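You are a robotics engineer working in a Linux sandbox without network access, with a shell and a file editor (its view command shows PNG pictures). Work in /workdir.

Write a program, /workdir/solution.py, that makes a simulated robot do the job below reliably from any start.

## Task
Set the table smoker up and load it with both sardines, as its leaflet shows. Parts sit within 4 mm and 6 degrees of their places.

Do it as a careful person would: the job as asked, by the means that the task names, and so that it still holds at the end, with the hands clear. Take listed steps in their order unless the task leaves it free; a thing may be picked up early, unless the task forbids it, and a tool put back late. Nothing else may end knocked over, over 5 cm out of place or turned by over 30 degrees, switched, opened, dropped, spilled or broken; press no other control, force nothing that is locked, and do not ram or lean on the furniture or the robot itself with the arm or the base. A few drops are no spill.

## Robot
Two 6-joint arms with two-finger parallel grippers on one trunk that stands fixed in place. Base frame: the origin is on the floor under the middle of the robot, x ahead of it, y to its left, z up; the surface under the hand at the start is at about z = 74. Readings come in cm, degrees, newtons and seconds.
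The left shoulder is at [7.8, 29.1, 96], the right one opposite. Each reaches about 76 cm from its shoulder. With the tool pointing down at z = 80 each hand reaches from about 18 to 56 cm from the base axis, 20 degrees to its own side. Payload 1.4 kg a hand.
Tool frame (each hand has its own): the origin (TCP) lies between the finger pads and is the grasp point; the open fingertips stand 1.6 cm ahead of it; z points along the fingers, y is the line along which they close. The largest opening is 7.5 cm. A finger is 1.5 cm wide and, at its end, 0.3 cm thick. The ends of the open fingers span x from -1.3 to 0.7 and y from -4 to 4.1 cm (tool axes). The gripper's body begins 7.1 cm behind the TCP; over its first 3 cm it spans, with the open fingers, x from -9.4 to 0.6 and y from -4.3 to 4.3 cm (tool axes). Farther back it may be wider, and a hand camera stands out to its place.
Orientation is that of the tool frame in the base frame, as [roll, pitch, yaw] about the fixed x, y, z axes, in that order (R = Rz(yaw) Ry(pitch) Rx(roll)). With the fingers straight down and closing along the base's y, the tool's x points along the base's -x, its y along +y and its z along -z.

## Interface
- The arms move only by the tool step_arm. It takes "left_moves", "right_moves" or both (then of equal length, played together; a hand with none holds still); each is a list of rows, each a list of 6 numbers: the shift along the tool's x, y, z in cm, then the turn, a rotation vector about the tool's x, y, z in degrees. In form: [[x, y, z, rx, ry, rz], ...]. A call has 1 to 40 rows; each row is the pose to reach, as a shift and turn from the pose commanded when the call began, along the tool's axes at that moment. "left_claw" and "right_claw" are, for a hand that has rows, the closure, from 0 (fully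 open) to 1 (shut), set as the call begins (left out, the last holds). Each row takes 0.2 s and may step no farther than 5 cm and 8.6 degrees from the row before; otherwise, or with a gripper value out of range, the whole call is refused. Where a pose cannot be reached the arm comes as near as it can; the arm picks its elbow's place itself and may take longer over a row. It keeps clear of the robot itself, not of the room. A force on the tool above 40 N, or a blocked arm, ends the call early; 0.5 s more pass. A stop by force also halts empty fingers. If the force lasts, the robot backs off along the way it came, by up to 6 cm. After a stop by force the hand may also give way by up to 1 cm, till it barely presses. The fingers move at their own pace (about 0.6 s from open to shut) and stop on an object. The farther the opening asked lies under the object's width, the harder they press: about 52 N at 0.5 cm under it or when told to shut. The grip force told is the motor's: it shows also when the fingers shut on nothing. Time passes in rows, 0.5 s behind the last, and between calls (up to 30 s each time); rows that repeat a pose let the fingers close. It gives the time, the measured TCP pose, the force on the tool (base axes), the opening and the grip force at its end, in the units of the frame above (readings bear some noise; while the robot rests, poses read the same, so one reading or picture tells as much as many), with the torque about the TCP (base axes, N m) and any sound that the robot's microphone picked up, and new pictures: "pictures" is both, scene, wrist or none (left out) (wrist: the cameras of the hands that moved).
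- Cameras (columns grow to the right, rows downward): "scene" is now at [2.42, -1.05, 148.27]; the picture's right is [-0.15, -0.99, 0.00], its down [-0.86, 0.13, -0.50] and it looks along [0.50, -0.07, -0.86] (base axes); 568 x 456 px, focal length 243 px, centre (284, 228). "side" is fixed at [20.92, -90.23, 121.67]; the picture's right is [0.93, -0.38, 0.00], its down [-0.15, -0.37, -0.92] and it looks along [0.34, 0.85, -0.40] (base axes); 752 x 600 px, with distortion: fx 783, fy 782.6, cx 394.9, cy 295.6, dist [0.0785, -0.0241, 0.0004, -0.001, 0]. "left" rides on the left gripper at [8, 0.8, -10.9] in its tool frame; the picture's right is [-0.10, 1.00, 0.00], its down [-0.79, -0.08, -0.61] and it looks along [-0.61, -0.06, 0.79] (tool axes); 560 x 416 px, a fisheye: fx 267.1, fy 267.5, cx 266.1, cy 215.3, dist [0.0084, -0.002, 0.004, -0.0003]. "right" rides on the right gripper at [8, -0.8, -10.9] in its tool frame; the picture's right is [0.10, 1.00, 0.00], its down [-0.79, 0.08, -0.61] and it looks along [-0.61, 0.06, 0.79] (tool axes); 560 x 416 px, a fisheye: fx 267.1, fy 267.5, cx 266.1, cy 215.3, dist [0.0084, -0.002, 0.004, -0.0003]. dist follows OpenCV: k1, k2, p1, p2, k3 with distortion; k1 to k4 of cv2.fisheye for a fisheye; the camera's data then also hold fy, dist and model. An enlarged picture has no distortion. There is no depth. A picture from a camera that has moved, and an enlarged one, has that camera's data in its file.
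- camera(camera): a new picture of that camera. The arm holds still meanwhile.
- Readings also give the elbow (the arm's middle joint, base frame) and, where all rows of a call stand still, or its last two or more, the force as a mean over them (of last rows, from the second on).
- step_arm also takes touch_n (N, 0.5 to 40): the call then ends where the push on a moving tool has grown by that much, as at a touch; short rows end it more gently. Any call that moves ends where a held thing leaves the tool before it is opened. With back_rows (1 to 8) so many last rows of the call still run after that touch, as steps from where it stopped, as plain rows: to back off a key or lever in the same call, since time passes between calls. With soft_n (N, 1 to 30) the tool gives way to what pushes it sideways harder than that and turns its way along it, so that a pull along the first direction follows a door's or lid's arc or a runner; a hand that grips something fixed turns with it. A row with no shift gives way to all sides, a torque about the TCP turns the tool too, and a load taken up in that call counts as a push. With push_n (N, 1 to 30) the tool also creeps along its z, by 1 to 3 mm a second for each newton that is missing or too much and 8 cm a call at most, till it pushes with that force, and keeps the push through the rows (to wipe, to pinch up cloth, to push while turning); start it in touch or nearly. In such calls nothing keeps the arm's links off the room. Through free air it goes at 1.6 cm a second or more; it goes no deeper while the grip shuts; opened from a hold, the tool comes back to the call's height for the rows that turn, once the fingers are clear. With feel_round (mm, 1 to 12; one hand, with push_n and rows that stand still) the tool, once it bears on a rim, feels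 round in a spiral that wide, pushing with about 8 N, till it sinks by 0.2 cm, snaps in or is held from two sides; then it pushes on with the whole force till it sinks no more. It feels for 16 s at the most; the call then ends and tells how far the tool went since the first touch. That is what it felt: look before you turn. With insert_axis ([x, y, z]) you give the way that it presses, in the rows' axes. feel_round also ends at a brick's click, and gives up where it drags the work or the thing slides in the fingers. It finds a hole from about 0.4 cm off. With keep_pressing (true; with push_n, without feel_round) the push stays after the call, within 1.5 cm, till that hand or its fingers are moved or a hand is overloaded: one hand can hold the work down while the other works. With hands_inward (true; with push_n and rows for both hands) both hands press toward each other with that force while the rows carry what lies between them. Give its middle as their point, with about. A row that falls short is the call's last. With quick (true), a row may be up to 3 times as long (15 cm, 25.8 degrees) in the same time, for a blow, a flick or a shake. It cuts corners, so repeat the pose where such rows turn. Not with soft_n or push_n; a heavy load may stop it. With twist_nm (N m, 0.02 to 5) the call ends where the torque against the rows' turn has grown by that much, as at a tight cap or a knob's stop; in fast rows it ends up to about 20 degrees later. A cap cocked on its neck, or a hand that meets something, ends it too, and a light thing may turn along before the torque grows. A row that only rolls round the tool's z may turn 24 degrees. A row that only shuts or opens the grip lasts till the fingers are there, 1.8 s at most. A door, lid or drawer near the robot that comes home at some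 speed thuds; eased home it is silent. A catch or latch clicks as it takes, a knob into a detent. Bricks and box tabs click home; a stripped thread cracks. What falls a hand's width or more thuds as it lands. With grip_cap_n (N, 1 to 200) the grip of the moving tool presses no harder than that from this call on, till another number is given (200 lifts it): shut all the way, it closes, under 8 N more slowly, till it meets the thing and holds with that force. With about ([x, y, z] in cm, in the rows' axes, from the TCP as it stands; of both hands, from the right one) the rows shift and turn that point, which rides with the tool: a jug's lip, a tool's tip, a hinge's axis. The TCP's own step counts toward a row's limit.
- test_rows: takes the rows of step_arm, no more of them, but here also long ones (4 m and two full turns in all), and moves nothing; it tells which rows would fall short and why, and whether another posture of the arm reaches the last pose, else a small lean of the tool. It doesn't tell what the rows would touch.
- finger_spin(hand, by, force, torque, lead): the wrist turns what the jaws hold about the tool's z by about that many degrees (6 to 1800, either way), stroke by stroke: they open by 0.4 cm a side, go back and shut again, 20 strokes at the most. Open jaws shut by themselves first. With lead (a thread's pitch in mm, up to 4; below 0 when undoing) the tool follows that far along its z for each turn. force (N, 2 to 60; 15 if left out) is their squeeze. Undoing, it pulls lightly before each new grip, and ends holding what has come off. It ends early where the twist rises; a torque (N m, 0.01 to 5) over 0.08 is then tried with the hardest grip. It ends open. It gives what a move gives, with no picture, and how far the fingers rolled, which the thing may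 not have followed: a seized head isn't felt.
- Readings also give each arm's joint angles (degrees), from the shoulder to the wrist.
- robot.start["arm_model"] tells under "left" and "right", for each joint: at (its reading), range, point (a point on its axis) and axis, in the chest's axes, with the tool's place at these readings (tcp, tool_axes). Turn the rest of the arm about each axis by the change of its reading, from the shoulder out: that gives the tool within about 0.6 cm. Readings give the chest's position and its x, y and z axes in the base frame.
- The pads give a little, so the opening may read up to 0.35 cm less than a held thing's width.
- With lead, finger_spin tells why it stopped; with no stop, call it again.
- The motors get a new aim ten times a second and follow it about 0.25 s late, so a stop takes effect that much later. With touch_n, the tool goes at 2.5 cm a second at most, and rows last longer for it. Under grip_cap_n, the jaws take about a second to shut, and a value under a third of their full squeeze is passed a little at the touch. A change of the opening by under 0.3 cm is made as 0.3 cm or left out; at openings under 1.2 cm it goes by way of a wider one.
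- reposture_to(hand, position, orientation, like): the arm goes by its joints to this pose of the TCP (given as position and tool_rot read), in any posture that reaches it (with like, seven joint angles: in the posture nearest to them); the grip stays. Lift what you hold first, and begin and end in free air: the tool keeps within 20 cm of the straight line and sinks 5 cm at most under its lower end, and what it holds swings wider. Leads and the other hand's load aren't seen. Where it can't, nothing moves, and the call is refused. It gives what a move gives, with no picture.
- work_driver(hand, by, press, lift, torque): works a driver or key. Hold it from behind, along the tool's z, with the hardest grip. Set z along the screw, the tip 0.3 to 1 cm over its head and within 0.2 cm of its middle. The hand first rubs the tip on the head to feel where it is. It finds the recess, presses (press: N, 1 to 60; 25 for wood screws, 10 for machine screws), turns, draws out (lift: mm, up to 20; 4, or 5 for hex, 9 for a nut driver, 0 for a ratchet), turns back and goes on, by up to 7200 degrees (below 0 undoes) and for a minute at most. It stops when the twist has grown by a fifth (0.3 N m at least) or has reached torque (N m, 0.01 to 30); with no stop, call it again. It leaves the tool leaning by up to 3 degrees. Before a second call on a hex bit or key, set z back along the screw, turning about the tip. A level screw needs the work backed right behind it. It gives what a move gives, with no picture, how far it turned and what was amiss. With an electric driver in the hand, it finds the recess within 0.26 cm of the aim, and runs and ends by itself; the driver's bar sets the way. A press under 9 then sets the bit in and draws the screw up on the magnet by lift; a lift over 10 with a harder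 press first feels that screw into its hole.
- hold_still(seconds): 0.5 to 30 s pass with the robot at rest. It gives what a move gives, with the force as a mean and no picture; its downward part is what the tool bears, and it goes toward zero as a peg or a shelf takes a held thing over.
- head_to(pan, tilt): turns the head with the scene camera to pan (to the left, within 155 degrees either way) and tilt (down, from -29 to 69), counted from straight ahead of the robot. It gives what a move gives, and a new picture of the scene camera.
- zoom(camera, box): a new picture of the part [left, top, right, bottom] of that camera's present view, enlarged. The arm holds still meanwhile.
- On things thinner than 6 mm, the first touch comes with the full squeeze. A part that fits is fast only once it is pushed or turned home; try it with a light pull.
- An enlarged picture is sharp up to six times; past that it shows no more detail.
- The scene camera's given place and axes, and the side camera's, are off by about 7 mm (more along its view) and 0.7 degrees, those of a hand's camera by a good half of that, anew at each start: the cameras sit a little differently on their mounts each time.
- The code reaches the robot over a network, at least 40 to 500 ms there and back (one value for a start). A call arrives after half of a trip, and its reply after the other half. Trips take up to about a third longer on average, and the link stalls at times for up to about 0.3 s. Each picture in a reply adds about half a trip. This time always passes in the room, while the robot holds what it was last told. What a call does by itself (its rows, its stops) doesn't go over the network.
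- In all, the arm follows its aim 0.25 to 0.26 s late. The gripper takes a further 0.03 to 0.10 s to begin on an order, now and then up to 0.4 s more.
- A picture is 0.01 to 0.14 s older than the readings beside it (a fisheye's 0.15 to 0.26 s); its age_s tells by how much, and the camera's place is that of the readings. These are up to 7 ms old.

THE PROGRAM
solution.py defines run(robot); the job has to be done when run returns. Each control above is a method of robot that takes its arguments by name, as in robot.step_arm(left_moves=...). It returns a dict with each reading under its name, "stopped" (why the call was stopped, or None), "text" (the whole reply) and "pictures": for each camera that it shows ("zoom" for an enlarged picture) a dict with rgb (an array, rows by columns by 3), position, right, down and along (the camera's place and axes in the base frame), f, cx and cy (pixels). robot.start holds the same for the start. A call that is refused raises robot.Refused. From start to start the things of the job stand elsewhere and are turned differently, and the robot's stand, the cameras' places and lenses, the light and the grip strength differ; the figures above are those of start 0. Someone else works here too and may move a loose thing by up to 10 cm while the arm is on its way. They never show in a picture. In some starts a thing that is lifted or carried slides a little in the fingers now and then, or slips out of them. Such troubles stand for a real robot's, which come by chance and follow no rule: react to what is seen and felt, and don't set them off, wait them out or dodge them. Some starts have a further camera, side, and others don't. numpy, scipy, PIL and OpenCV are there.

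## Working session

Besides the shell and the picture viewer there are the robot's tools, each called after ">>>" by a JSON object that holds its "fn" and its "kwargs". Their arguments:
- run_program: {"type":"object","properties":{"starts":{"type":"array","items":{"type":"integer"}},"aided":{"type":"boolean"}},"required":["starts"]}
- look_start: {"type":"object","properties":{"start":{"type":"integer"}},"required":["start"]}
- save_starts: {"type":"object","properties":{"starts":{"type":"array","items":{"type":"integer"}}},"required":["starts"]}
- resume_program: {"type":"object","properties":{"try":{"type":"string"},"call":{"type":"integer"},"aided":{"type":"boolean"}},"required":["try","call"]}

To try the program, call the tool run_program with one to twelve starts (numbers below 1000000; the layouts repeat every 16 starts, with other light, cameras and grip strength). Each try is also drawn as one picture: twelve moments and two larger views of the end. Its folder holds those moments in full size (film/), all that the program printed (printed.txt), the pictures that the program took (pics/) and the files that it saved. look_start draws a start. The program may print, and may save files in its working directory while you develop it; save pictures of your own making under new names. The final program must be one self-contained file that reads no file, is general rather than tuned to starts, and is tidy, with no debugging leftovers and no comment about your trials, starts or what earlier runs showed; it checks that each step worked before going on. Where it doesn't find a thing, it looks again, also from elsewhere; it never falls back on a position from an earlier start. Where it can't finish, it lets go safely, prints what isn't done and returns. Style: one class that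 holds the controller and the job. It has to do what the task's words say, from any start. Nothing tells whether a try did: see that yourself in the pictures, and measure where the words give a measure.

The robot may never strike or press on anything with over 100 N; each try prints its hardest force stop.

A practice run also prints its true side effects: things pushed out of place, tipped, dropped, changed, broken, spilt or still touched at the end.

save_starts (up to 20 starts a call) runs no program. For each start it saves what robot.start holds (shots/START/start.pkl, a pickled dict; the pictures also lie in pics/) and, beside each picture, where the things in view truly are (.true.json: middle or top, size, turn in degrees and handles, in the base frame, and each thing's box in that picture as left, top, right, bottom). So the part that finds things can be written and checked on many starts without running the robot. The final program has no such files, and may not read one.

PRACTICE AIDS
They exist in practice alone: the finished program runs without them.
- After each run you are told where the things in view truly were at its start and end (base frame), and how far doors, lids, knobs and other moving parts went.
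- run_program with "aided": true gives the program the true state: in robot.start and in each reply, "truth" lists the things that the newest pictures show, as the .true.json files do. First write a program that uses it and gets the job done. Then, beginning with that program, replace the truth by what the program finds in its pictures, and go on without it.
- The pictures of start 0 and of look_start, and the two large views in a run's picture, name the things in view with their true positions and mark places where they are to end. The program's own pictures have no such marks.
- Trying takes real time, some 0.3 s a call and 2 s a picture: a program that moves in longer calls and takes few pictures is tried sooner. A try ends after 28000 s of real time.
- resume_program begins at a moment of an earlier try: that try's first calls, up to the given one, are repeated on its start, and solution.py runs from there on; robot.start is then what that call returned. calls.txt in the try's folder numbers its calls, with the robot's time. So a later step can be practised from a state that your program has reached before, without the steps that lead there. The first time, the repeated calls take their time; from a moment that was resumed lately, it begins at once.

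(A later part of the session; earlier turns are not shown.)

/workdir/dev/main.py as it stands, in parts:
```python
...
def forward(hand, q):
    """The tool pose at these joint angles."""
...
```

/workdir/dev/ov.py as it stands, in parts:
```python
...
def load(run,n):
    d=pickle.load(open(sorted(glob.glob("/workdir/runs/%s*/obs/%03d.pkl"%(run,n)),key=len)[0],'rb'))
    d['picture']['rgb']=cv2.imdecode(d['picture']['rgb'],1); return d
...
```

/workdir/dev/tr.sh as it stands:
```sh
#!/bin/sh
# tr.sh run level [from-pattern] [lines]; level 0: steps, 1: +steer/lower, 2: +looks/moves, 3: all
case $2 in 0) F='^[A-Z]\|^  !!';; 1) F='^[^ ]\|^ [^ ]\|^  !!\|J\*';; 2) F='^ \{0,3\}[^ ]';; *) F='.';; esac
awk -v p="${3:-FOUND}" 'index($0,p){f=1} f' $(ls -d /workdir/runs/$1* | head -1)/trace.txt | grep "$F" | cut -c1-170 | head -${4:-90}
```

```bash
cd /workdir; cat src/p4_plan.py
```

```text
# ---------------------------------------------------------------- grasps

# Where each part belongs: on what and how high above that one's foot. On its way down it passes gates, narrow places
# that high above its seat (0: it is lined up once more before it lands), with this clearance. Its height, as the cameras
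# tell it, may be off by slack, and while it is held it seems nearer to the robot by bias.
Seat = namedtuple('Seat', 'support height gates clearance slack bias')
SEATS = {
    'burner': Seat('stand', .6, (.7,), .2, .38, -.03),
    'pan': Seat('stand', 6.2, (1.2,), .2, .6, .08),
    'cup': Seat('pan', .33, (7.45, .55), .2, .38, 0),
    'plate': Seat('pan', .33, (7.45, 3.7, 0), .3, .7, .1),
    'rack': Seat('pan', 4, (3.8, 0), .3, .7, .06),
    'sardine': Seat('pan', 4.4, (3.4, 0), .25, .6, 0),
    'lid': Seat('pan', 7.05, (.75,), .3, .38, .03),
}
STEPS = ('burner', 'pan', 'cup', 'plate', 'rack', 'sardine 1', 'sardine 2', 'lid')
SARDINE_OFFSET = 2.82
ROUND = ('burner', 'cup')
FOOT = {what: np.array(mirrored([corner])) for what, corner in (
    ('stand', (3, 3, 0)), ('burner', (0, 0, 0)), ('cup', (0, 0, 0)), ('pan', (9.2, 5.8, 0)), ('plate', (7.65, 5.3, 0)),
    ('rack', (8.7, 5.3, 0)), ('sardine', (3.5, .2, .8)), ('lid', (8.7, 5.3, 0)))}

# Holds: where on the part, how high the fingertips, the camera's sides, the width held, the opening to come with,
# how far the fingers reach over it, and a cost.
ALL_SIDES = tuple(range(0, 360, 15))
HOLDS = {
    'stand': [((0, 0), .55, ALL_SIDES, 6.2, 7.5, .7, 0)],
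    'burner': [((0, 0), 1.15, ALL_SIDES, 5, 6.2, 1.35, 0)],
    'cup': [((0, 0), .8, ALL_SIDES, 4.5, 5.4, 1.2, 0)],
    'lid': [((0, 0), 1.7, ALL_SIDES, 2.8, 4.4, 2, 0)],
    'pan': [((x, y), 5.4, (0, 180), .2, 2, 2.4, .08 * x * x) for x in (-4, -2, 0, 2, 4) for y in (-5.7, 5.7)],
    'plate': [((x, 0), 2.6, (0, 180), .36, 1.8, .8, .5 * x * x) for x in (-1, 0, 1)] + [((0, 0), 2.6, (90, 270), 4, 5, .8, .6)],
    'rack': [((x, 0), 1, (0, 180), .3, 1.8, 2, .4 * x * x) for x in (-1, 0, 1)] + [((0, 0), 1.2, (90, 270), 4.9, 5.9, 1.8, .6)],
    'sardine': [((x, 0), .15, (0, 180), 2.8, 3.3, 1.3, .3 * (x + 1.2) ** 2) for x in (-2.2, -1.2, -.2)],
}
# Grasps of one family differ only by a turn that leaves the part looking the same.
Grasp = namedtuple('Grasp', 'pose centre width opening cost family')


def make_grasps(what):
    grasps, families = [], {}
    for (x, y), tips, sides, width, opening, depth, cost in HOLDS[what]:
        for side, lean in itertools.product(sides, range(-10, 51, 5)):
            axes = tool((0, 0, 0), side, lean)[:3, :3]
            lowest = min((axes @ [edge, 0, 1.6])[2] for edge in (.7, -.5))
            place = np.array([x, y, 0]) - axes @ [.1, 0, 1.6 - depth / 2]
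            same = (x, y, side) if what == 'sardine' else () if what in ROUND else min((x, y, side), (-x, -y, (side + 180) % 360))
            grasps.append(Grasp(pose((*place[:2], tips - lowest), axes), (x, y, tips + depth / 2), width, opening,
                                cost + ((lean - 10) / 30) ** 2, families.setdefault((same, lean), len(families))))
    return sorted(grasps, key=lambda grasp: grasp.family)


def hull(opening):
    """Points on the fingers, the gripper's body and its camera, in the tool frame."""
    finger = ((1.6, .7, -.5, .2), (.8, .75, -1.3, .33), (-.1, .8, -2.2, .47), (-1, .9, -3, .6), (-1.8, .95, -3.8, .9),
              (-2.5, 1, -4.5, 1.2), (-3.5, 1.05, -6, 1.6), (-4.2, 1.1, -9.2, 1.9), (-5.3, 1.1, -9.3, 2.35))
    points = [(x, side * (opening / 2 + y), z) for z, front, back, thick in finger for side in (-1, 1)
              for x in np.linspace(back, front, 2 + int((front - back) / 1.4)) for y in (0, thick)]
    points += itertools.product(np.linspace(-9.4, .8, 5), np.linspace(-4.3, 4.3, 5), (-6.3, -8))
    points += itertools.product(range(0, 8), (-1, 1), (-11.3,))
    points += [(8.7 + x, y, z - 11.8) for x, z in ((-1.4, 0), (1.4, 0), (0, 1.4), (0, -1.4)) for y in (-1.8, 1.8)]
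    return np.array(points, float)


GRASPS = {what: make_grasps(what) for what in HOLDS}
GRASP_POSES = {what: np.array([grasp.pose for grasp in grasps]) for what, grasps in GRASPS.items()}
GRASP_COSTS = {what: np.array([grasp.cost for grasp in grasps]) for what, grasps in GRASPS.items()}
GRASP_HULLS = {what: np.array([apply(grasp.pose, hull(grasp.opening)) for grasp in grasps]) for what, grasps in GRASPS.items()}
FAMILIES = {what: grasps[-1].family + 1 for what, grasps in GRASPS.items()}
TALLEST = 8
BERTH = .03 + .05 * np.maximum(np.linalg.norm(hull(0) - [0, 0, 1.6], axis=1) - 1, 0)


def by_family(what, costs):
    return costs.reshape(costs.shape[:-1] + (FAMILIES[what], -1))


def others(layout, *names):
    return [(kind(name), T) for name, T in layout.items() if name not in names]


def crowding(what, T, things):
    """A cost for each grasp of a part at T among things; infinite where the hand doesn't fit."""
    points = apply(T, GRASP_HULLS[what])
    free = np.minimum(room(points, things + [(what, T)]), points[..., 2] - TABLE)
    spare = ((free - BERTH) / (2 * BERTH))[:, BERTH > .3].min(1)
    costs = .4 * np.clip(1 - spare, 0, 1) ** 2 + .8 * (free < BERTH).any(1) + GRASP_COSTS[what] / 2
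    return np.where((free > .65 * BERTH).all(1), costs, np.inf)


def beyond(points, ground):
    """How far points are outside the known table, where other things may stand; toward the robot there are none."""
    planes = ground[ground[:, 0] > -.5]
    return (points[..., :2] @ planes[:, :2].T + planes[:, 2]).max(-1)


def trespass(points, ground):
    """A cost for a hand whose points are low over the unknown table."""
    return .5 * (np.maximum(beyond(points, ground) - 3.5, 0) * (points[..., 2] < TABLE + TALLEST + 2.5)).max(-1)


def access(what, T, things, rise, shunned=()):
    """A cost for each hand and grasp of a part at T, from where it has to go up by rise. It is higher near the
    shunned pairs of hand and tool pose."""
    poses = T @ GRASP_POSES[what]
    costs = np.array([np.maximum(strain(hand, poses), strain(hand, flat(z=rise) @ poses)) for hand in HANDS])
    for hand, failed in shunned:
        costs[HANDS.index(hand)] += .7 * np.exp(-((poses - failed) ** 2 * [4, 4, 4, .05]).sum((1, 2)))
    return costs + crowding(what, T, things)


def survey(what, places, crowded):
    """Like access for many places at once, by place, hand and family, with one crowding for all."""
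    usable = np.isfinite(crowded)
    costs = np.full((len(places), 2, len(crowded)), np.inf)
    for h, hand in enumerate(HANDS):
        near = np.linalg.norm(places[:, :2, 3] - SHOULDER[hand][:2], axis=1) < 72
        costs[np.ix_(near, [h], usable)] = (strain(hand, places[near, None] @ GRASP_POSES[what][usable]) + crowded[usable])[:, None]
    return by_family(what, costs).min(-1)


# ---------------------------------------------------------------- plans

Transfer = namedtuple('Transfer', 'cost hand grasp goal')
Slide = namedtuple('Slide', 'cost route')
TOLL, DETOUR, CRAMPED = 1.5, 3.0, 16.0


def seat_pose(name, layout, flip=0):
    """Where a part belongs, its support being where the layout has it."""
    seat = SEATS[kind(name)]
    offset = {'sardine 1': SARDINE_OFFSET, 'sardine 2': -SARDINE_OFFSET}.get(name, 0)
    return layout[seat.support] @ flat(yaw=flip) @ flat(0, offset, seat.height)


def rise(name):
    return SEATS[kind(name)].gates[0] + 1


def transfer(name, layout, goal, lift, ground, shunned=()):
    """The best hand and grasp to take a part to goal, and that goal turned as the grasp will bring it."""
    what, things = kind(name), others(layout, name)
    pick, place = (by_family(what, access(what, T, things, up, shunned) + trespass(apply(T, GRASP_HULLS[what]), ground))
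                   for T, up in ((layout[name], 3), (goal, lift)))
    costs = pick.min(-1) + place.min(-1)
    h, family = np.unravel_index(costs.argmin(), costs.shape)
    taken, given = (GRASPS[what][family * pick.shape[-1] + side[h, family].argmin()] for side in (pick, place))
    return Transfer(costs.min(), HANDS[h], taken, goal @ given.pose @ inv(taken.pose))


def clear_at(what, places, things, ground, margin):
    """At which places a part would stand on the known table with that much room around it."""
    x, y = HALF_SIZE[what]
    ring = [(a, b) for a in np.linspace(-x, x, 9) for b in np.linspace(-y, y, 7)]
    points = apply(places, np.array([(a, b, .5) for a, b in ring]))
    on_table = (points[..., :2] @ ground[:, :2].T + ground[:, 2]).max((1, 2)) < 0
    result = on_table.copy()
    for other, T in things:
        local = np.abs(apply(inv(T), points.reshape(-1, 3))[:, :2]).reshape(len(places), -1, 2)
        result &= np.linalg.norm(np.maximum(local - HALF_SIZE[other], 0), axis=-1).min(1) > margin
    return result


def free_places(name, layout, ground):
    yaws = [0] if kind(name) in ROUND else range(0, 360 if kind(name) == 'sardine' else 180, 20)
    places = np.array([flat(x, y, TABLE, yaw) for x in np.arange(24, 64, 2.) for y in np.arange(-40, 41, 2.) for yaw in yaws])
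    return places[clear_at(kind(name), places, others(layout, name), ground, 1.2)]


def resting_place(name, layout, ground, hand, grasp, near):
    """A free place on the table, not far from near, where the hand can put down what it holds."""
    places = free_places(name, layout, ground)
    places = np.vstack([places @ flat(yaw=yaw) for yaw in range(0, 360, 30 if kind(name) in ROUND else 180)])
    costs = strain(hand, places @ grasp.pose) + .1 * np.linalg.norm(places[:, :2, 3] - near[:2, 3], axis=1)
    for index in np.argsort(costs)[:200]:
        points = apply(places[index] @ grasp.pose, hull(grasp.opening))
        if costs[index] < np.inf and room(points, others(layout, name)).min() > .8 and not trespass(points, ground):
            return places[index]
    return near


def stopover(name, layout, goal, ground, shunned):
    """A transfer to a free place on the table from where the part can better be taken to goal."""
    what, things = kind(name), others(layout, name)
    places = free_places(name, layout, ground)
    there = survey(what, places, crowding(what, flat(z=TABLE), []))
    first = (there + by_family(what, access(what, layout[name], things, 3)).min(-1)).min((1, 2))
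    second = (there + by_family(what, access(what, goal, things, rise(name))).min(-1)).min((1, 2))
    plans = [Transfer(np.inf, None, None, None)]
    for index in np.argsort(first + second)[:40:4]:
        plan = transfer(name, layout, places[index], 3, ground, shunned)
        onward = transfer(name, {**layout, name: plan.goal}, goal, rise(name), ground, shunned)
        plans.append(plan._replace(cost=plan.cost + onward.cost))
    return min(plans, key=lambda plan: plan.cost)


def aside(name, layout, ground):
    """A transfer to a free place on the table that leaves more room round the stand."""
    places = free_places(name, layout, ground)
    gaps = np.linalg.norm(apply(places, SKELETON[kind(name)])[..., :2] - layout['stand'][:2, 3], axis=-1).min(1)
    plans = [transfer(name, layout, place, 3, ground) for place in places[np.argsort(-gaps)[:8]]]
    return next((plan for plan in plans if plan.cost < DETOUR), Transfer(np.inf, None, None, None))


def with_stand_at(T, layout, done):
    motion = T @ inv(layout['stand'])
    return {name: motion @ place if name == 'stand' or name in done else place for name, place in layout.items()}


def outlook(layout, done, stands, flips):
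    """What each step still to do would cost, by pose of the stand and step."""
    layout, columns = dict(layout), {}
    motions = stands @ inv(layout['stand'])
    built = ['stand'] + list(done)
    for name in (name for name in STEPS if name not in done):
        what, goals = kind(name), [seat_pose(name, layout, flip) for flip in (flips if kind(name) == 'sardine' else [0])]
        pick = by_family(what, access(what, layout[name], others(layout, name, *built[:len(built) * (len(stands) > 1)]), 3)).min(-1)
        crowded = crowding(what, goals[0], [(kind(part), layout[part]) for part in built])
        place = np.array([survey(what, flat(z=rise(name)) @ motions @ goal, crowded) for goal in goals])
        columns[name] = np.minimum((place + pick).min((2, 3)), place.min((2, 3)) + DETOUR + pick.min())
        layout[name] = goals[0]
        built.append(name)
    costs = np.stack([np.broadcast_to(column, (len(flips), len(stands))) for column in columns.values()], -1)
    best = np.minimum(costs, 20).sum(-1).argmin(0)
    return costs[best, np.arange(len(stands))], np.array(flips)[best]


def burden(costs):
    return np.minimum(costs, 20).sum(-1)


def best_slide(layout, done, ground, flips):
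    """The least cost of the steps still to do, and the poses along which the stand is to be slid for that."""
    start = layout['stand']
    stay = Slide(burden(outlook(layout, done, start[None], flips)[0])[0], [])
    if stay.cost < TOLL + .4 * (len(STEPS) - len(done)):
        return stay
    cells = list(itertools.product(range(-11, 4), range(-13, 14), range(-8, 9)))
    places = np.array([flat(start[0, 3] + 1.75 * i, start[1, 3] + 1.75 * j, TABLE, heading(start) + 15 * k) for i, j, k in cells])
    things = others(layout, 'stand', *done)
    near = np.min([np.linalg.norm(places[:, :2, 3] - SHOULDER[hand][:2], axis=1) for hand in HANDS], axis=0) < 65
    free = {cell: place for cell, place, ok in zip(cells, places, near & clear_at('stand', places, things, ground, .9)) if ok}
    routes, queue = {}, [(0., (0, 0, 0), [])]
    while queue:
        length, cell, route = heapq.heappop(queue)
        if cell not in routes:
            routes[cell] = length, route
            for step in itertools.product((-1, 0, 1), repeat=3):
                after = tuple(np.add(cell, step))
                if after in free and after not in routes:
                    heapq.heappush(queue, (length + np.linalg.norm(step), after, route + [after]))
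    ends = [cell for cell in routes if any(cell) and sum(cell) % 2 == 0]
    if not ends:
        return stay
    effort = TOLL + .1 * np.array([routes[cell][0] for cell in ends])
    rough = effort + burden(outlook(layout, done, np.array([free[cell] for cell in ends]), flips)[0])
    slides = [stay]
    for index in np.argsort(rough)[:12:2]:
        route = [free[cell] for cell in routes[ends[index]][1]]
        costs = outlook(with_stand_at(route[-1], layout, done), done, route[-1][None], flips)[0]
        slides.append(Slide(effort[index] + burden(costs)[0], route))
    return min(slides, key=lambda slide: slide.cost)


def clearing(layout, done, ground, flips, cost):
    """A loose part and its transfer aside, if a slide of the stand then beats this cost."""
    best = None
    for name in ('plate', 'rack', 'cup', 'pan', 'lid'):
        plan = aside(name, layout, ground)
        if plan.cost < np.inf:
            total = DETOUR + plan.cost + best_slide({**layout, name: plan.goal}, done, ground, flips).cost
            if total < cost:
                best, cost = (name, plan), total
    return best


def stroke(layout, done, route, shunned):
    """The hand and grasp to move the stand by, and as much of the route as that grasp can follow."""
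    costs = []
    for T in [layout['stand']] + route:
        moved = with_stand_at(T, layout, done)
        costs.append(access('stand', T, others(moved, 'stand'), 1 if costs else 3, shunned))
    worst = np.maximum.accumulate(costs)
    count = max([n for n in range(1, len(route) + 1) if worst[n].min() < 4], default=0)
    h, index = np.unravel_index((worst[count] + np.mean(costs[:count + 1], axis=0)).argmin(), worst[count].shape)
    return HANDS[h], GRASPS['stand'][index], route[:count]


def fallen(what, T, things):
    """Where a part lands if it falls straight down from T."""
    falls = np.arange(0, 30, .2)
    points = apply(T, SKELETON[what]) - falls[:, None, None] * [0, 0, 1]
    return flat(z=-falls[np.argmax(np.minimum(room(points, things), points[..., 2] - TABLE).min(1) < .1)]) @ T


def known_table(layout):
    """Half-planes (a x + b y + c < 0) around where the parts stand, and a little farther behind the stand."""
    corners = [apply(T, np.c_[mirrored([(*HALF_SIZE[kind(name)], 0)])]) for name, T in layout.items()]
    behind = layout['stand'][:3, 3] + [[12.5, -7, 0], [12.5, 7, 0]]
    planes = ConvexHull(np.vstack(corners + [behind])[:, :2]).equations
    return planes - [0, 0, 1]
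```

```bash
cd /workdir; cat dev/tracer.py; sh dev/tr.sh 020_start59 3 FOUND 400 | grep -n "blocked" | head
```

```text
"""development wrapper: logs what main.SmokerJob does into trace.txt and a tape for replay"""
import main, pickle, time, traceback, os, builtins
from main import *
np.set_printoptions(linewidth=220,suppress=True)
NAME={'smoker stand':'stand','spirit burner':'burner','smoke pan':'pan','wood chip cup':'cup','drip plate':'plate','wire rack':'rack','smoker lid':'lid','sardine tray':'tray','sardine':'sardine'}
MID={'stand':3.7,'burner':1.8,'pan':3.9,'cup':1,'plate':1.7,'rack':1.5,'sardine':.8,'lid':1.9,'tray':.45}
def f(a,n=2): return '['+' '.join('%.*f'%(n,v) for v in np.ravel(a)).replace('0.','.') +']' if n==2 and np.abs(a).max()<9.9 else '['+' '.join('%.*f'%(n,v) for v in np.ravel(a))+']'
def six(d): return f(d[:3])+f(np.degrees(d[3:]),1)
def lean(g): return -round(np.degrees(np.arcsin(g.pose[2,0])))
def centre(s,n): return apply(s.world(n),[0,0,MID[kind(n)]])
def true_of(s,truth,n):
    c=[t for t in truth or () if NAME.get(t['name'])==kind(n)]
    if not c: return None
    t=min(c,key=lambda t:np.linalg.norm(t['centre']-centre(s,n)))
    return t if kind(n)!='sardine' or np.linalg.norm(t['centre']-centre(s,n))<4 else None
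def rel_error(s,truth,a,b):
    """error of a's place relative to b, in b's axes, and of the relative yaw; true relative place"""
    A,B=true_of(s,truth,a),true_of(s,truth,b)
    if not A or not B: return None
    tr=flat(yaw=-B['yaw'])[:3,:3]@(np.array(A['centre'])-B['centre']); e=flat(yaw=-heading(s.world(b)))[:3,:3]@(centre(s,a)-centre(s,b))
    if abs((B['yaw']-heading(s.world(b))+180)%360-180)>90: tr=tr*[-1,-1,1]
    y=((heading(s.world(a))-heading(s.world(b)))-(A['yaw']-B['yaw'])+90)%180-90
    return np.r_[e-tr,y*(kind(a) not in ROUND)],np.r_[tr[:2],tr[2]+MID[kind(b)]-MID[kind(a)]-SEATS[kind(a)].height,((A['yaw']-B['yaw']+90)%180-90)*(kind(a) not in ROUND),A.get('tilt',0)]
class Traced(SmokerJob):
    def __init__(s,robot):
        s.out=open('trace.txt','w'); s.n=0; s.t0=time.time(); s.clock=0; s.moves=[]; s.events=[]; s.truth=None; s.tape=[]; s.jumps=[]; s.inobs=False; s.trims=0; s.depth=0
        main.print=lambda *a:(s.log('TROUBLE',' '.join(map(str,a))[:90]),s.events.append((round(s.clock),' '.join(map(str,a)).replace('hand was stopped: stopped in row','').replace('the ','')[:46])))
        super().__init__(robot)
    def log(s,*a): builtins.print(*a,file=s.out,flush=True)
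    def taped(s,op,*a,fn=None):
        if not s.depth: s.tape.append((op,a,dict(unsure=set(s.unsure),lost=set(s.lost),given_scene=s.given.get('scene'),known=set(s.local),done=list(s.done))))
        s.depth+=1
        try: return fn()
        finally: s.depth-=1
    def note(s,r):
        s.clock=r.get('clock',s.clock); s.reply=r; s.truth=r.get('truth',s.truth)
        odd={k:v for k,v in r.items() if 'reach' in k or 'sound' in k or 'heard' in k or 'micro' in k}
        if odd: s.log('  !!',odd)
        return s.taped('note',{k:v for k,v in r.items() if k not in('pictures','text','truth','arm_model')},fn=lambda:SmokerJob.note(s,r))
    def put(s,name,parent,T,c):
        old=s.relative(parent,name)[0] if name in s.local and name in PARTS and not (parent and name in s.chain(parent)) else None
        s.taped('put',name,parent,T,c,old,fn=lambda:SmokerJob.put(s,name,parent,T,c))
    def lay_flat(s,*a): s.taped('lay_flat',*a,fn=lambda:SmokerJob.lay_flat(s,*a))
    def doubt(s,name,c):
        if s.inobs and np.any(c): s.jumps.append(name)
        s.taped('doubt',name,c,fn=lambda:SmokerJob.doubt(s,name,c))
    def look(s,hand,*focus):
        r=s.robot.camera(camera=hand); s.truth=r.get('truth',s.truth)
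        return s.observe(hand+' camera',r['pictures'][hand],focus)
    def enlarge(s,points):
        z=s.robot.zoom
        class R:
            def zoom(_,**k):
                r=z(**k); s.truth=r.get('truth',s.truth); return r
        keep,s.robot=s.robot,R()
        try: return super().enlarge(points)
        finally: s.robot=keep
    def observe(s,camera,picture,focus):
        s.n+=1; before={n:s.world(n) for n in s.local}; s.jumps=[]; s.inobs=True
        state=pickle.dumps({k:getattr(s,k) for k in('parent','local','given','covariance','opening','unsure','done','lost')})
        sh=s.taped('observe',camera,s.n,focus,s.truth,fn=lambda:SmokerJob.observe(s,camera,picture,focus)); s.inobs=False
        os.makedirs('obs',exist_ok=True)
        pickle.dump(dict(camera=camera,picture={k:(v if k!='rgb' else cv2.imencode('.png',v)[1]) for k,v in picture.items()},focus=focus,state=state,after={n:inv(s.world(camera))@s.world(n) for n in s.local},opening=dict(s.opening)),open('obs/%03d.pkl'%s.n,'wb'))
        h=camera.split()[0]
        txt=' '.join('%s%s%s%.0f'%(n[:3]+n[-1]*(' ' in n),'J'*(n in s.jumps),'*' if n in focus else ' ',100*v*LEAST_SHARE[kind(n)]) for n,v in sh.items() if n in focus or v<.6)
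        mv=' '.join(six(between(inv(before[camera])@before[n],inv(s.world(camera))@s.world(n))) for n in focus[:1] if n in s.local)
        e=rel_error(s,s.truth,*focus[:2]) if len(focus)>=2 and h=='scene' else None
        s.log('   #%d %s %s %s'%(s.n,h[0],txt+' handJ*'*any(x in s.jumps for x in HANDS),mv),'err'+f(e[0][:3])+'%.1f'%e[0][3] if e else '')
        return sh
    def drive(s,hand,route):
        q0=joints(hand,s.given[hand])[:6]
        super().drive(hand,route)
        q1=joints(hand,s.given[hand])[:6]; e=between(forward(hand,route[-1]),s.given[hand])
        s.moves.append(dict(hand=hand,q0=q0,route=np.array(route),q1=q1,aim=joints(hand,s.command[hand])[:6],free=not getattr(s,'low',0),load=[n for n in PARTS if n in s.local and s.parent[n]==hand],sag=s.sag(hand,q1),F=s.reply.get(hand+'_wrist_force'),lag=s.lag[hand].copy()))
        s.log('     drive' if len(route)==3 else '  move',hand[0],len(route),'dq',f(route[-1]-q0,1),'qerr',f(q1-route[-1],1),'err',f(e[:3]),'F',f(s.reply[hand+'_wrist_force'],0))
    def state(s,frame,points,goal):
        m=s.miss(frame,points,goal); return '%s side %.2f z%s'%(f(m.mean(0)[:2]),np.linalg.norm(m[:,:2],axis=1).max(),f([-m[:,2].max(),-m[:,2].min()]))
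    def trim(s,frame,points,goal,w):
        s.trims+=1; r=super().trim(frame,points,goal,w); s.log('      ->',s.state(frame,points,goal),'' if r else 'stall'); return r
    def steer(s,frame,points,goal,watch,a):
        t=s.trims; super().steer(frame,points,goal,watch,a); s.log(' steer',frame,s.trims-t,s.state(frame,points,goal()))
    def lower(s,frame,points,above,level,a):
        t=s.trims; s.low=1
        try: h=super().lower(frame,points,above,level,a)
        finally: s.low=0
        s.log(' lower',frame,'%.1f'%level,s.trims-t,s.state(frame,points,above(level)),'F',f(s.reply[s.holder(frame)+'_wrist_force'],0)); return h
    def relax(s,hand,lag):
        super().relax(hand,lag); s.log(' relax',hand)
    def grip(s,hand,opening,*a):
        super().grip(hand,opening,*a); s.log('  grip',hand,'%.1f'%opening,'->',s.opening[hand],s.reply[hand+'_grip_force'])
    def pick(s,name,hand,grasp):
        s.log('PICK',name,hand,'lean',lean(grasp),f(grasp.centre,1),'side %.0f'%heading(s.world(name)@grasp.pose),'t=%.0f'%s.clock)
        return super().pick(name,hand,grasp)
    def seat(s,place,far):
        goal=s.world(SEATS[kind(s.hold.name)].support)@place
        s.log('SEAT',s.hold.name,'far' if far else 'NEAR',f(goal[:3,3],1),'strain %.1f'%strain(s.hold.hand,goal@inv(s.local[s.hold.name])))
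        if not far: s.events.append((round(s.clock),'reseat '+s.hold.name))
        return super().seat(place,far)
    def put_down(s,goal):
        s.log('PUT',s.hold.name,f(goal[:3,3],1),'%.0f'%heading(goal)); s.events.append((round(s.clock),'put '+s.hold.name))
        return super().put_down(goal)
    def drop(s):
        z=s.world(s.hold.name)[2,3]; super().drop(); s.log('DROP',s.hold.name,'from %.1f'%z,f(s.world(s.hold.name)[:3,3],1))
    def arrange(s):
        a=s.world('stand'); r=super().arrange()
        if r: s.log('ARRANGED',f(a[:2,3],1),'%.0f'%heading(a),'->',f(s.world('stand')[:2,3],1),'%.0f'%heading(s.world('stand')))
        return r
    def take_stock(s):
        super().take_stock()
        bad=[]
        for n in PARTS:
            t=true_of(s,s.truth,n)
            if t and np.linalg.norm((centre(s,n)-t['centre'])[:2])>2.5: bad.append(n)
        if bad: s.log('WRONG',bad)
    def seated(s,name):
        r=super().seated(name); e=rel_error(s,s.truth,name,SEATS[kind(name)].support)
        if (name in s.done)!=r or (not r and s.offset(name)[0]<3): s.log('SEATED' if r else 'UNSEATED',name,f(s.offset(name)),'true '+f(e[1],1)+' err'+f(e[0]) if e else '')
        return r
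    def find(s):
        names=[n for n in PARTS if n in s.lost]
        try: super().find()
        finally: s.log('FOUND',' '.join('%s%s%.0f'%(n[:3],f(s.world(n)[:2,3],0),heading(s.world(n))) for n in names if n not in s.lost),'missing',s.lost or '')
def run(robot):
    j=Traced(robot)
    try: j.run()
    except Exception:
        j.log(traceback.format_exc()); print(traceback.format_exc()[-400:])
    j.log('END')
    pickle.dump(j.moves,open('moves.pkl','wb')); pickle.dump((j.tape,{h:j.given[h+' camera'] for h in HANDS}),open('tape.pkl','wb'))
    print('done',len(j.done),'looks',j.n,'real %.0f'%(time.time()-j.t0),j.events)
173:TROUBLE the left hand was stopped: stopped in row 20 (left hand): the arm was blocked; the command
```

```bash
cd /workdir; cat src/p1_geometry.py
```

```text
"""Sets up the table smoker and loads it with both sardines. Lengths are in cm, angles in degrees."""
import heapq
import itertools
from collections import namedtuple

import cv2
import numpy as np
from scipy.spatial import ConvexHull
from scipy.spatial.transform import Rotation

TABLE = 74.0
HANDS = ('left', 'right')
EYE = np.eye(4)


# ---------------------------------------------------------------- poses

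def pose(position=(0, 0, 0), axes=np.eye(3)):
    T = np.eye(4)
    T[:3, :3], T[:3, 3] = axes, position
    return T


def turn(radians):
    return cv2.Rodrigues(np.asarray(radians, float).reshape(3, 1))[0]


def flat(x=0, y=0, z=0, yaw=0):
    return pose((x, y, z), turn([0, 0, np.radians(yaw)]))


def heading(T):
    return np.degrees(np.arctan2(T[1, 0], T[0, 0]))


def tilt(T):
    return np.degrees(np.arccos(np.clip(T[2, 2], -1, 1)))


def inv(T):
    return pose(-T[:3, :3].T @ T[:3, 3], T[:3, :3].T)


def apply(T, points):
    return np.asarray(points) @ np.swapaxes(T[..., :3, :3], -1, -2) + (T[:3, 3] if T.ndim == 2 else T[:, None, :3, 3])


def nudge(T, step):
    """T shifted by step[:3] and turned about its own origin by step[3:] (radians)."""
    return pose(T[:3, 3] + step[:3], turn(step[3:]) @ T[:3, :3])


def between(A, B):
    """The nudge that takes A to B."""
    return np.r_[B[:3, 3] - A[:3, 3], Rotation.from_matrix(B[:3, :3] @ A[:3, :3].T).as_rotvec()]


def spread(shift, angle):
    """Covariance of a nudge with these standard deviations."""
    return np.diag(np.r_[np.ones(3) * shift, np.ones(3) * np.radians(angle)] ** 2)


def lever(arm):
    """How a nudge of a body acts at a point that far from its pivot."""
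    return np.block([[np.eye(3), np.cross(np.eye(3), arm).T], [np.zeros((3, 3)), np.eye(3)]])


def both(T):
    """T's axes, for both halves of a nudge."""
    return np.kron(np.eye(2), T[:3, :3])


def turned(covariance, T):
    return both(T) @ covariance @ both(T).T


def tool(position, side=180, lean=0):
    """Fingers down, the hand's camera on the given side, the hand leaning toward it."""
    return flat(*position, side) @ pose(axes=np.diag([1., -1, -1]) @ turn([0, -np.radians(lean), 0]))


# ---------------------------------------------------------------- arm

UPPER_ARM, FOREARM, WRIST, HAND, ROLL_OFFSET, STRAIGHT_ELBOW = 26.4, 25.22, 7.39, 16.6, 4.44, 13.74
SHOULDER = {'left': np.array([6., 30, 96]), 'right': np.array([6., -30, 96])}
BODY_FRONT = 19
HAND_CORNERS = np.array([(x, side * y, z) for x, y, z in ((10, 2, -12), (1, 4.5, -7), (-9.4, 4.5, -7)) for side in (-1, 1)])


def joints(hand, T):
    """Six joint angles for tool poses, and seventh the distance from shoulder to wrist."""
    x, z = T[..., :3, 0], T[..., :3, 2]
    wrist = T[..., :3, 3] - ROLL_OFFSET * x - HAND * z - SHOULDER[hand]
    swing = np.arctan2(wrist[..., 1], wrist[..., 0])
    ahead = np.stack([np.cos(swing), np.sin(swing), 0 * swing], -1)
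    pitch = np.arctan2((z * ahead).sum(-1), z[..., 2]) % (2 * np.pi)
    sideways = np.arcsin(np.clip(z[..., 1] * ahead[..., 0] - z[..., 0] * ahead[..., 1], -1, 1))
    out = np.hypot(wrist[..., 0], wrist[..., 1]) - 2 - WRIST * np.sin(pitch)
    up = wrist[..., 2] - WRIST * np.cos(pitch)
    span = np.hypot(out, up)
    bend = np.arccos(np.clip((span ** 2 - UPPER_ARM ** 2 - FOREARM ** 2) / (2 * UPPER_ARM * FOREARM), -1, 1))
    shoulder = np.arctan2(out, up) - np.arctan2(FOREARM * np.sin(bend), UPPER_ARM + FOREARM * np.cos(bend))
    unrolled = ahead * np.cos(pitch)[..., None] - np.array([0, 0, 1.]) * np.sin(pitch)[..., None]
    roll = np.arctan2((np.cross(unrolled, x) * z).sum(-1), (unrolled * x).sum(-1))
    elbow = bend + np.radians(STRAIGHT_ELBOW)
    angles = np.stack([swing, shoulder, elbow, pitch - shoulder - elbow, sideways, roll], -1)
    return np.concatenate([np.degrees(angles), span[..., None]], -1)


def forward(hand, q):
    """The tool pose at these joint angles."""
    swing, shoulder, elbow, wrist, sideways, roll = np.radians(q[:6])
    ahead, across = np.array([np.cos(swing), np.sin(swing), 0]), np.array([-np.sin(swing), np.cos(swing), 0])

    def link(angle):
        return ahead * np.sin(angle) + np.array([0, 0, np.cos(angle)])

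    pitch = shoulder + elbow + wrist
    place = (SHOULDER[hand] + 2 * ahead + UPPER_ARM * link(shoulder) + WRIST * link(pitch)
             + FOREARM * link(shoulder + elbow - np.radians(STRAIGHT_ELBOW)))
    z, unrolled = link(pitch) * np.cos(sideways) + across * np.sin(sideways), link(pitch + np.pi / 2)
    x = unrolled * np.cos(roll) + np.cross(z, unrolled) * np.sin(roll)
    return pose(place + ROLL_OFFSET * x + HAND * z, np.c_[x, np.cross(z, x), z])


def strain(hand, T):
    """Grows as tool poses near the arm's limits or the robot's body; infinite a little beyond them."""
    inward = -(T[..., 0, :3] @ HAND_CORNERS.T).min(-1) - T[..., 0, 3]
    q = np.concatenate([np.abs(joints(hand, T)[..., 3:]), inward[..., None]], -1)
    easy, limit = np.array([72, 45, 90, 46, -BODY_FRONT - 2.5]), np.array([85, 75, 113, 50.6, -BODY_FRONT])
    over = np.maximum((q - easy) / (limit - easy), 0)
    return np.where(over.max(-1) < 1.15, (over ** 3 + 10 * np.maximum(over - 1, 0)) @ [1, 1, 1, 2, 1], np.inf)


def within_reach(hand, T):
    """The joint angles for a tool pose, leant outward a little and then drawn toward the shoulder as far as needed."""
    toward = np.r_[SHOULDER[hand][:2] - T[:2, 3], 0]
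    toward /= np.linalg.norm(toward)
    steps = [np.r_[toward * max(0, .4 * (n - 4)), np.radians(min(n, 4)) * np.cross([0, 0, 1], toward)] for n in np.arange(0, 24, .5)]
    q = joints(hand, np.array([nudge(T, step) for step in steps]))
    return q[np.argmax((q[:, 6] < 51.4) & (np.abs(q[:, 3]) < 86.5)), :6]


def eased(start, goal, pace):
    """Tool poses from start to goal, about pace apart; the camera swings round on the robot's side."""
    sides = [np.degrees(np.arctan2(T[0, 1], -T[1, 1])) % 360 for T in (start, goal)]
    A, B = (pose(T[:3, 3], (flat(yaw=-side) @ T)[:3, :3]) for T, side in zip((start, goal), sides))
    step, swing = between(A, B), sides[1] - sides[0]
    length = max(np.linalg.norm(step[:3]), np.hypot(swing, np.degrees(np.linalg.norm(step[3:]))) / 2.5)
    shares = np.linspace(0, 1, int(1.5 * length / pace) + 2 + 2 * (length > .3))[1:]
    return [pose(T[:3, 3], (flat(yaw=sides[0] + swing * share) @ T)[:3, :3])
            for share in shares ** 2 * (3 - 2 * shares) for T in [nudge(A, step * share)]]
```

```bash
cd /workdir; sh dev/tr.sh 020_start59 3 FOUND 400 | sed -n 125,200p; grep -n "blocked" runs/020_start59/calls.txt | cut -c1-600 | head
```

```text
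  move r 8 dq [-2.1 0.0 6.2 -9.7 -0.7 -0.8] qerr [0.1 -0.0 0.9 -0.8 -0.4 0.1] err [-.08 -.04 -.37] F [0 -0 1]
   #45 r pla*85 [-.00 -.01 .01][-0.1 -0.0 0.0] 
   #46 s pla*86 [.01 -.01 -.01][-0.0 -0.0 0.0] 
  move r 4 dq [-0.1 0.4 0.7 -1.6 0.1 0.1] qerr [0.0 0.3 -0.4 0.7 -0.0 -0.0] err [-.19 .01 -.11] F [-6 0 -1]
     drive r 3 dq [0.0 0.7 0.0 -1.0 0.0 0.0] qerr [-0.0 -0.2 0.3 -0.0 0.1 0.1] err [-.12 .02 -.02] F [-4 -1 -0]
      -> [.13 -.04] side 0.15 z[-.09 .07] 
     drive r 3 dq [0.0 0.4 0.0 -0.6 -0.1 -0.1] qerr [-0.0 -0.1 -0.1 0.6 0.0 -0.2] err [-.11 -.03 .18] F [-11 2 2]
      -> [.12 .03] side 0.15 z[.11 .26] 
     drive r 3 dq [0.0 0.6 0.0 -0.7 0.1 0.2] qerr [-0.0 -0.6 0.1 0.0 0.0 0.1] err [.10 -.00 .43] F [-5 -0 3]
      -> [-.14 -.00] side 0.15 z[.42 .44] 
 lower plate -0.1 3 [-.14 -.00] side 0.15 z[.12 .14] F [-5 -0 3]
  grip right 5.0 -> 5.01 0.1
  move r 12 dq [0.0 -2.1 -8.5 10.6 -0.0 0.0] qerr [0.1 0.9 -1.2 0.8 0.0 0.0] err [-.01 .09 -.22] F [-2 -1 -3]
   #47 r pla*81 [.02 .19 -.09][0.4 0.2 0.0] 
ARRANGED [60.9 -0.6] 93 -> [61.2 -0.5] 93
  move r 26 dq [-17.9 -62.3 64.7 -2.1 -23.5 71.0] qerr [0.2 -0.8 0.2 -0.5 -0.2 0.5] err [.14 .04 .23] F [6 -1 3]
   #48 s   
   #49 s   
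   #50 s pla*85 [.00 -.01 -.00][-0.1 -0.1 -0.0] 
PICK stand left lean 45 [0.0 0.0 0.9] side -177 t=216
  move l 34 dq [-51.0 62.9 -58.3 -43.2 25.3 -44.8] qerr [0.2 1.3 -2.3 1.1 0.1 -0.1] err [.35 .11 -.13] F [1 -1 2]
  grip left 7.5 -> 7.5 0.2
   #51 l sta*87 [-.59 .08 1.08][-0.8 1.4 -0.3] 
  move l 9 dq [-0.3 7.2 -1.2 -6.4 1.1 -0.9] qerr [0.1 -0.2 0.1 -0.2 -0.2 0.1] err [.13 .05 .18] F [-10 7 2]
   #52 l sta*79 [-.13 .12 .01][-0.1 0.1 -0.0] 
     drive l 3 dq [0.0 0.5 0.0 -0.3 -0.7 -0.3] qerr [-0.1 0.1 -0.6 0.2 -0.1 -0.3] err [.03 -.27 .21] F [-7 6 2]
      -> [-.04 .26] side 0.28 z[.18 .24] 
     drive l 3 dq [0.0 0.3 0.0 0.0 0.6 0.5] qerr [0.0 -0.2 0.1 -0.5 -0.1 -0.1] err [.15 -.13 .25] F [-4 4 1]
      -> [-.18 .14] side 0.24 z[.20 .24] 
     drive l 3 dq [0.0 0.0 0.0 0.7 0.0 0.0] qerr [-0.0 0.2 0.0 -0.1 0.3 0.3] err [-.02 .10 -.19] F [-8 8 1]
      -> [.04 -.11] side 0.13 z[-.10 -.09] 
   #53 l sta*79 [.08 -.01 -.06][0.1 0.1 0.2] 
 steer left 3 [-.01 -.04] side 0.05 z[-.10 -.09]
     drive l 3 dq [0.0 0.6 0.0 -0.5 0.0 -0.4] qerr [0.0 -0.1 -0.1 -0.1 -0.0 0.3] err [.07 -.02 .13] F [-3 3 2]
      -> [-.07 .02] side 0.08 z[.13 .15] 
 lower left 0.1 1 [-.07 .02] side 0.08 z[.13 .15] F [-3 3 2]
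   #54 l sta*78 [-.09 .10 .14][-0.2 -0.1 -0.3] 
  grip left 0.0 -> 6.17 55.2
  move l 9 dq [-0.0 -1.0 -0.3 1.3 0.0 0.0] qerr [0.1 0.9 -0.5 -0.3 0.0 -0.3] err [.09 .10 -.61] F [4 -2 -8]
   #55 l staJ*81 [-.02 -.08 -.07][-0.4 0.1 0.2] 
  move l 14 dq [0.2 -3.2 6.4 -7.9 -10.1 12.5] qerr [0.9 0.6 0.5 -1.1 3.7 -3.4] err [.85 1.59 -.52] F [4 -2 -8]
   #56 l sta*77 [-.00 .01 -.00][0.4 0.8 -0.2] 
  move l 9 dq [-2.3 3.5 -8.9 5.7 -2.8 2.3] qerr [1.4 -0.8 1.5 1.1 -1.3 1.1] err [-.03 1.56 -.45] F [-10 11 -8]
   #57 l staJ*82 pla 37 [-.01 -.06 -.01][-2.2 1.5 -0.6] 
  move l 14 dq [-0.7 0.8 -1.1 -4.0 -9.7 10.4] qerr [0.7 0.2 -0.4 2.3 1.5 -0.5] err [.05 1.41 -.49] F [-10 11 -7]
   #58 l sta*82 pla 19 [-.01 -.02 -.01][0.3 0.3 -0.3] 
  move l 15 dq [-0.9 -3.1 6.3 -5.6 -12.2 10.8] qerr [1.2 1.4 -1.5 -0.7 3.6 -1.0] err [1.69 1.61 -.44] F [9 -2 -8]
   #59 l staJ*83 pla 26 [-.02 -.08 -.02][3.0 2.6 -1.8] 
TROUBLE the left hand was stopped: stopped in row 20 (left hand): the arm was blocked; the command
  grip left 7.5 -> 7.47 0.1
  move l 12 dq [-0.0 -4.7 -3.3 8.0 0.0 -0.0] qerr [-1.2 0.8 2.4 1.2 -2.4 2.0] err [-2.51 -.55 -2.62] F [0 2 -2]
   #60 l bur 40 staJ*82 [.05 .01 .23][1.5 9.1 -2.0] 
  move l 37 dq [51.4 -66.5 60.2 45.7 16.5 -2.7] qerr [-1.7 0.3 -0.1 1.6 -4.6 2.2] err [-.01 -1.96 -.03] F [-4 -3 -3]
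   #61 s   
   #62 s   
   #63 s sta*80 [.07 .02 .02][0.2 0.1 -0.2] 
   #64 s bur*45 sta*82 [.03 .01 .01][0.1 0.0 -0.1] err[-.27 .03 -.43]0.0
  move l 15 dq [-31.4 23.6 -29.2 5.5 2.1 -33.3] qerr [-0.1 0.1 -0.4 -0.0 0.7 -0.1] err [.21 .07 .10] F [-7 3 -3]
   #65 l bur 40  
  move l 10 dq [-1.2 11.4 -19.1 -10.8 5.7 -0.0] qerr [-0.0 -0.0 -0.6 0.4 0.1 0.3] err [.02 .03 .27] F [-6 3 -2]
   #66 l bur 40  
  move l 19 dq [31.2 -35.8 50.4 3.0 -5.8 30.1] qerr [0.2 -0.4 1.3 -0.4 0.0 -0.4] err [-.45 -.06 -.37] F [5 0 1]
  move r 14 dq [32.0 21.8 -26.5 5.0 -1.8 32.9] qerr [-0.2 0.3 0.4 -0.5 -0.9 0.3] err [.14 -.30 -.35] F [-6 -3 -2]
   #67 r   
  move r 11 dq [0.5 12.3 -18.5 -13.6 -0.4 -0.2] qerr [-0.0 -0.4 -0.0 0.3 -0.0 -0.0] err [-.13 -.08 .26] F [-4 -2 -1]
   #68 r   
FOUND  missing {'burner'}
TROUBLE not found: burner
  move r 19 dq [-32.4 -31.6 43.1 8.7 5.9 -31.6] qerr [-0.0 -1.2 -0.5 -0.0 -0.1 0.7] err [.18 -.05 .66] F [5 -2 2]
   #69 s   
   #70 s   
   #71 s sta*81 [.01 .00 .00][0.0 0.0 -0.0] 
   #72 s bur*47 sta*81 [.01 .00 .00][0.0 0.0 -0.0] err[-.26 .02 -.42]0.0
  move l 15 dq [-32.7 24.4 -29.9 5.4 1.4 -33.2] qerr [-0.3 -0.6 0.8 -0.1 0.6 -0.1] err [-.24 .08 .06] F [-7 3 -3]
   #73 l   
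  move l 11 dq [0.2 12.2 -20.2 -10.5 4.9 0.9] qerr [0.1 -0.2 -0.1 -0.1 0.2 -0.2] err [.11 .14 .20] F [-9 2 -3]
```

```bash
cd /workdir; for r in runs/019_* runs/020_* runs/018_*; do echo $r $(grep "^PICK stand" $r/trace.txt | cut -d' ' -f3-5,9-10 | tr '\n' '|') $(grep -c "^PUT" $r/trace.txt); done; grep -h ARRANGED runs/020_*/trace.txt
```

```text
runs/019_start28 right lean 30 side 172| 0
runs/019_start29 left lean 25 side 171| 1
runs/019_start30 right lean 15 side -144| 0
runs/019_start31 right lean 30 side -165| 0
runs/019_start32 right lean 25 side -165| 1
runs/019_start33 left lean 20 side -173| 0
runs/019_start34 right lean 15 side -153| 0
runs/019_start35 0
runs/020_start36 right lean 30 side -166| 0
runs/020_start37 left lean 20 side -172|right lean 10 side -80| 0
runs/020_start38 left lean 25 side 113| 0
runs/020_start39 right lean 30 side -118|right lean 25 side -133|right lean 20 side -169| 0
runs/020_start40 left lean 20 side 176| 0
runs/020_start41 left lean 40 side -173|right lean 25 side -128| 3
runs/020_start42 right lean 40 side -106| 1
runs/020_start59 left lean 45 side -177| 1
runs/018_start11 right lean 45 side -163|right lean 30 side -162|right lean 20 side -150| 4
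runs/018_start17 left lean 20 side 126| 0
runs/018_start18 right lean 15 side -154| 1
runs/018_start19 0
runs/018_start24 left lean 20 side 176| 0
runs/018_start26 right lean 35 side 180| 1
runs/018_start4 right lean 35 side -166| 0
runs/018_start5 left lean 20 side 173| 0
ARRANGED [54.7 1.7] -1 -> [47.2 -6.9] 75
ARRANGED [51.9 5.2] 98 -> [40.8 -8.9] 10
ARRANGED [40.8 -8.9] 10 -> [42.5 -8.6] 25
ARRANGED [53.1 6.9] 83 -> [44.3 -7.8] 115
ARRANGED [57.6 -18.2] 26 -> [53.6 -23.1] 9
ARRANGED [50.8 3.8] 86 -> [45.3 2.1] 85
ARRANGED [53.7 -2.3] 67 -> [53.9 -5.7] 38
ARRANGED [59.2 -6.5] 89 -> [53.7 -17.3] -17
ARRANGED [60.9 -0.6] 93 -> [61.2 -0.5] 93
```

```bash
cd /workdir/dev; cat > stand.py <<'E'
import pickle,sys,glob
from main import *
np.set_printoptions(linewidth=200,suppress=True,precision=1)
for r in sys.argv[1:]:
  for d in sorted(glob.glob('/workdir/runs/'+r+'*')):
    try: M=pickle.load(open(d+'/moves.pkl','rb'))
    except Exception: continue
    rows=[]
    for m in M:
        if 'stand' in m['load'] and len(m['route'])>3:
            h=m['hand']; T=forward(h,m['q1']); G=forward(h,m['route'][-1])
            sag=np.linalg.norm((forward(h,m['q1']-m['sag'])-T)[:3,3]); lead=np.linalg.norm((forward(h,m['aim'])-T)[:3,3])
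            e=(T-G)[:3,3]
            rows.append((sag,lead,np.linalg.norm(e[:2]),e[2],np.degrees(np.arcsin(-T[2,0]))))
    if rows:
        a=np.array(rows); print(d[-11:],len(a),'lean %.0f'%-a[0,4],'sag',a[:,0].min().round(1),a[:,0].max().round(1),'lead',a[:,1].max().round(1),'xy',a[:,2],'z',a[:,3])
E
OMP_NUM_THREADS=1 python3 stand.py 018 019 020 | cut -c1-260
```

```text
018_start11 12 lean -48 sag 5.8 11.8 lead 8.5 xy [0.2 1.5 2.6 1.  0.7 1.  0.1 1.4 0.6 0.8 0.1 0.8] z [-0.5 -0.5 -0.5 -0.5 -0.7 -0.8 -0.5 -0.5 -0.5 -0.5 -0.5 -0.5]
018_start17 5 lean -15 sag 5.0 5.2 lead 8.2 xy [0.5 0.8 0.1 0.4 0.5] z [-0.6 -0.6 -0.6 -0.6 -0.1]
018_start18 4 lean -15 sag 4.6 5.2 lead 7.5 xy [0.3 0.2 0.2 0.7] z [-0.5 -0.5 -0.7 -0.7]
018_start24 4 lean -19 sag 4.9 5.7 lead 7.4 xy [0.1 0.8 0.3 0.5] z [-0.5 -0.5 -0.8 -0.8]
018_start26 7 lean -35 sag 6.0 8.7 lead 8.6 xy [0.2 1.1 1.1 0.9 0.4 0.4 0.7] z [-0.7 -0.5 -0.6 -0.7 -0.7 -0.8 -0.8]
/018_start4 7 lean -36 sag 5.5 9.2 lead 7.5 xy [0.2 0.8 0.5 1.2 0.2 0.6 0.7] z [-0.6 -0.4 -0.4 -0.6 -0.4 -0.3 -0.4]
/018_start5 7 lean -22 sag 5.9 6.3 lead 7.6 xy [0.2 1.1 0.8 0.1 0.7 0.3 0.9] z [-0.5 -0.4 -0.4 -0.3 -0.2 -0.2 -0.3]
019_start28 4 lean -33 sag 7.0 8.1 lead 6.9 xy [0.1 1.3 0.3 0.1] z [-0.5 -0.1 -0.1 -0.2]
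019_start29 6 lean -25 sag 6.5 7.1 lead 8.4 xy [0.2 0.9 1.  0.5 0.7 1.2] z [-0.6 -0.4 -0.3 -0.4 -0.4 -0.4]
019_start30 2 lean -16 sag 5.5 5.5 lead 6.9 xy [0.2 0.1] z [-0.4 -0.6]
019_start31 7 lean -33 sag 5.3 8.7 lead 8.4 xy [0.2 1.  1.  0.7 0.5 0.6 0.4] z [-0.5 -0.6 -0.8 -0.7 -0.7 -0.6 -0.4]
019_start32 7 lean -22 sag 4.9 6.7 lead 8.4 xy [0.1 0.3 0.8 1.  0.8 0.8 1. ] z [-0.7 -0.7 -0.7 -0.7 -0.7 -0.8 -0.4]
019_start33 5 lean -19 sag 4.6 5.5 lead 7.4 xy [0.2 1.  0.2 0.7 0.9] z [-0.8 -0.5 -0.7 -0.4 -0.7]
019_start34 5 lean -15 sag 4.5 5.4 lead 7.2 xy [0.4 0.3 0.2 0.6 0.3] z [-0.5 -0.5 -0.6 -0.6 -0.1]
020_start36 7 lean -29 sag 4.9 8.3 lead 8.4 xy [0.3 0.7 0.7 0.8 0.6 0.6 0.6] z [-0.6 -0.8 -0.9 -1.  -0.8 -0.8 -0.4]
020_start37 11 lean -22 sag 3.7 6.3 lead 8.4 xy [0.2 1.  0.2 1.2 0.7 0.5 0.7 0.8 0.6 0.1 0.6] z [-0.5 -0.5 -0.5 -0.4 -0.5 -0.1 -0.4 -0.5 -0.1 -0.6 -0.4]
020_start38 11 lean -22 sag 5.9 7.3 lead 9.5 xy [0.1 0.9 1.  0.7 0.7 0.5 0.6 0.3 1.2 0.8 0.6] z [-0.6 -0.8 -0.7 -0.6 -0.6 -0.5 -0.4 -0.7 -0.6 -0.5 -0.7]
020_start39 12 lean -32 sag 6.0 8.7 lead 8.6 xy [0.2 1.1 1.1 0.7 0.5 0.6 0.2 0.8 0.1 1.3 0.6 0.2] z [-0.5 -0.3 -0.3 -0.2 -0.5 -0.5 -0.5 -0.3 -0.4 -0.2 -0.1 -0.2]
020_start40 4 lean -18 sag 5.0 5.7 lead 7.6 xy [0.1 0.7 0.2 0.6] z [-0.6 -0.6 -0.7 -0.7]
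020_start41 6 lean -43 sag 7.1 10.0 lead 8.1 xy [0.2 1.8 1.3 0.1 0.9 0.6] z [-0.6 -0.4 -0.4 -0.6 -0.6 -0.8]
020_start42 8 lean -40 sag 6.7 9.6 lead 8.0 xy [0.2 1.2 0.7 0.5 0.3 0.4 0.4 0.3] z [-0.6 -0.5 -0.4 -0.4 -0.4 -0.4 -0.3 -0.3]
020_start59 5 lean -46 sag 10.5 12.2 lead 9.7 xy [0.1 1.8 1.6 1.4 2.3] z [-0.6 -0.5 -0.5 -0.5 -0.4]
```

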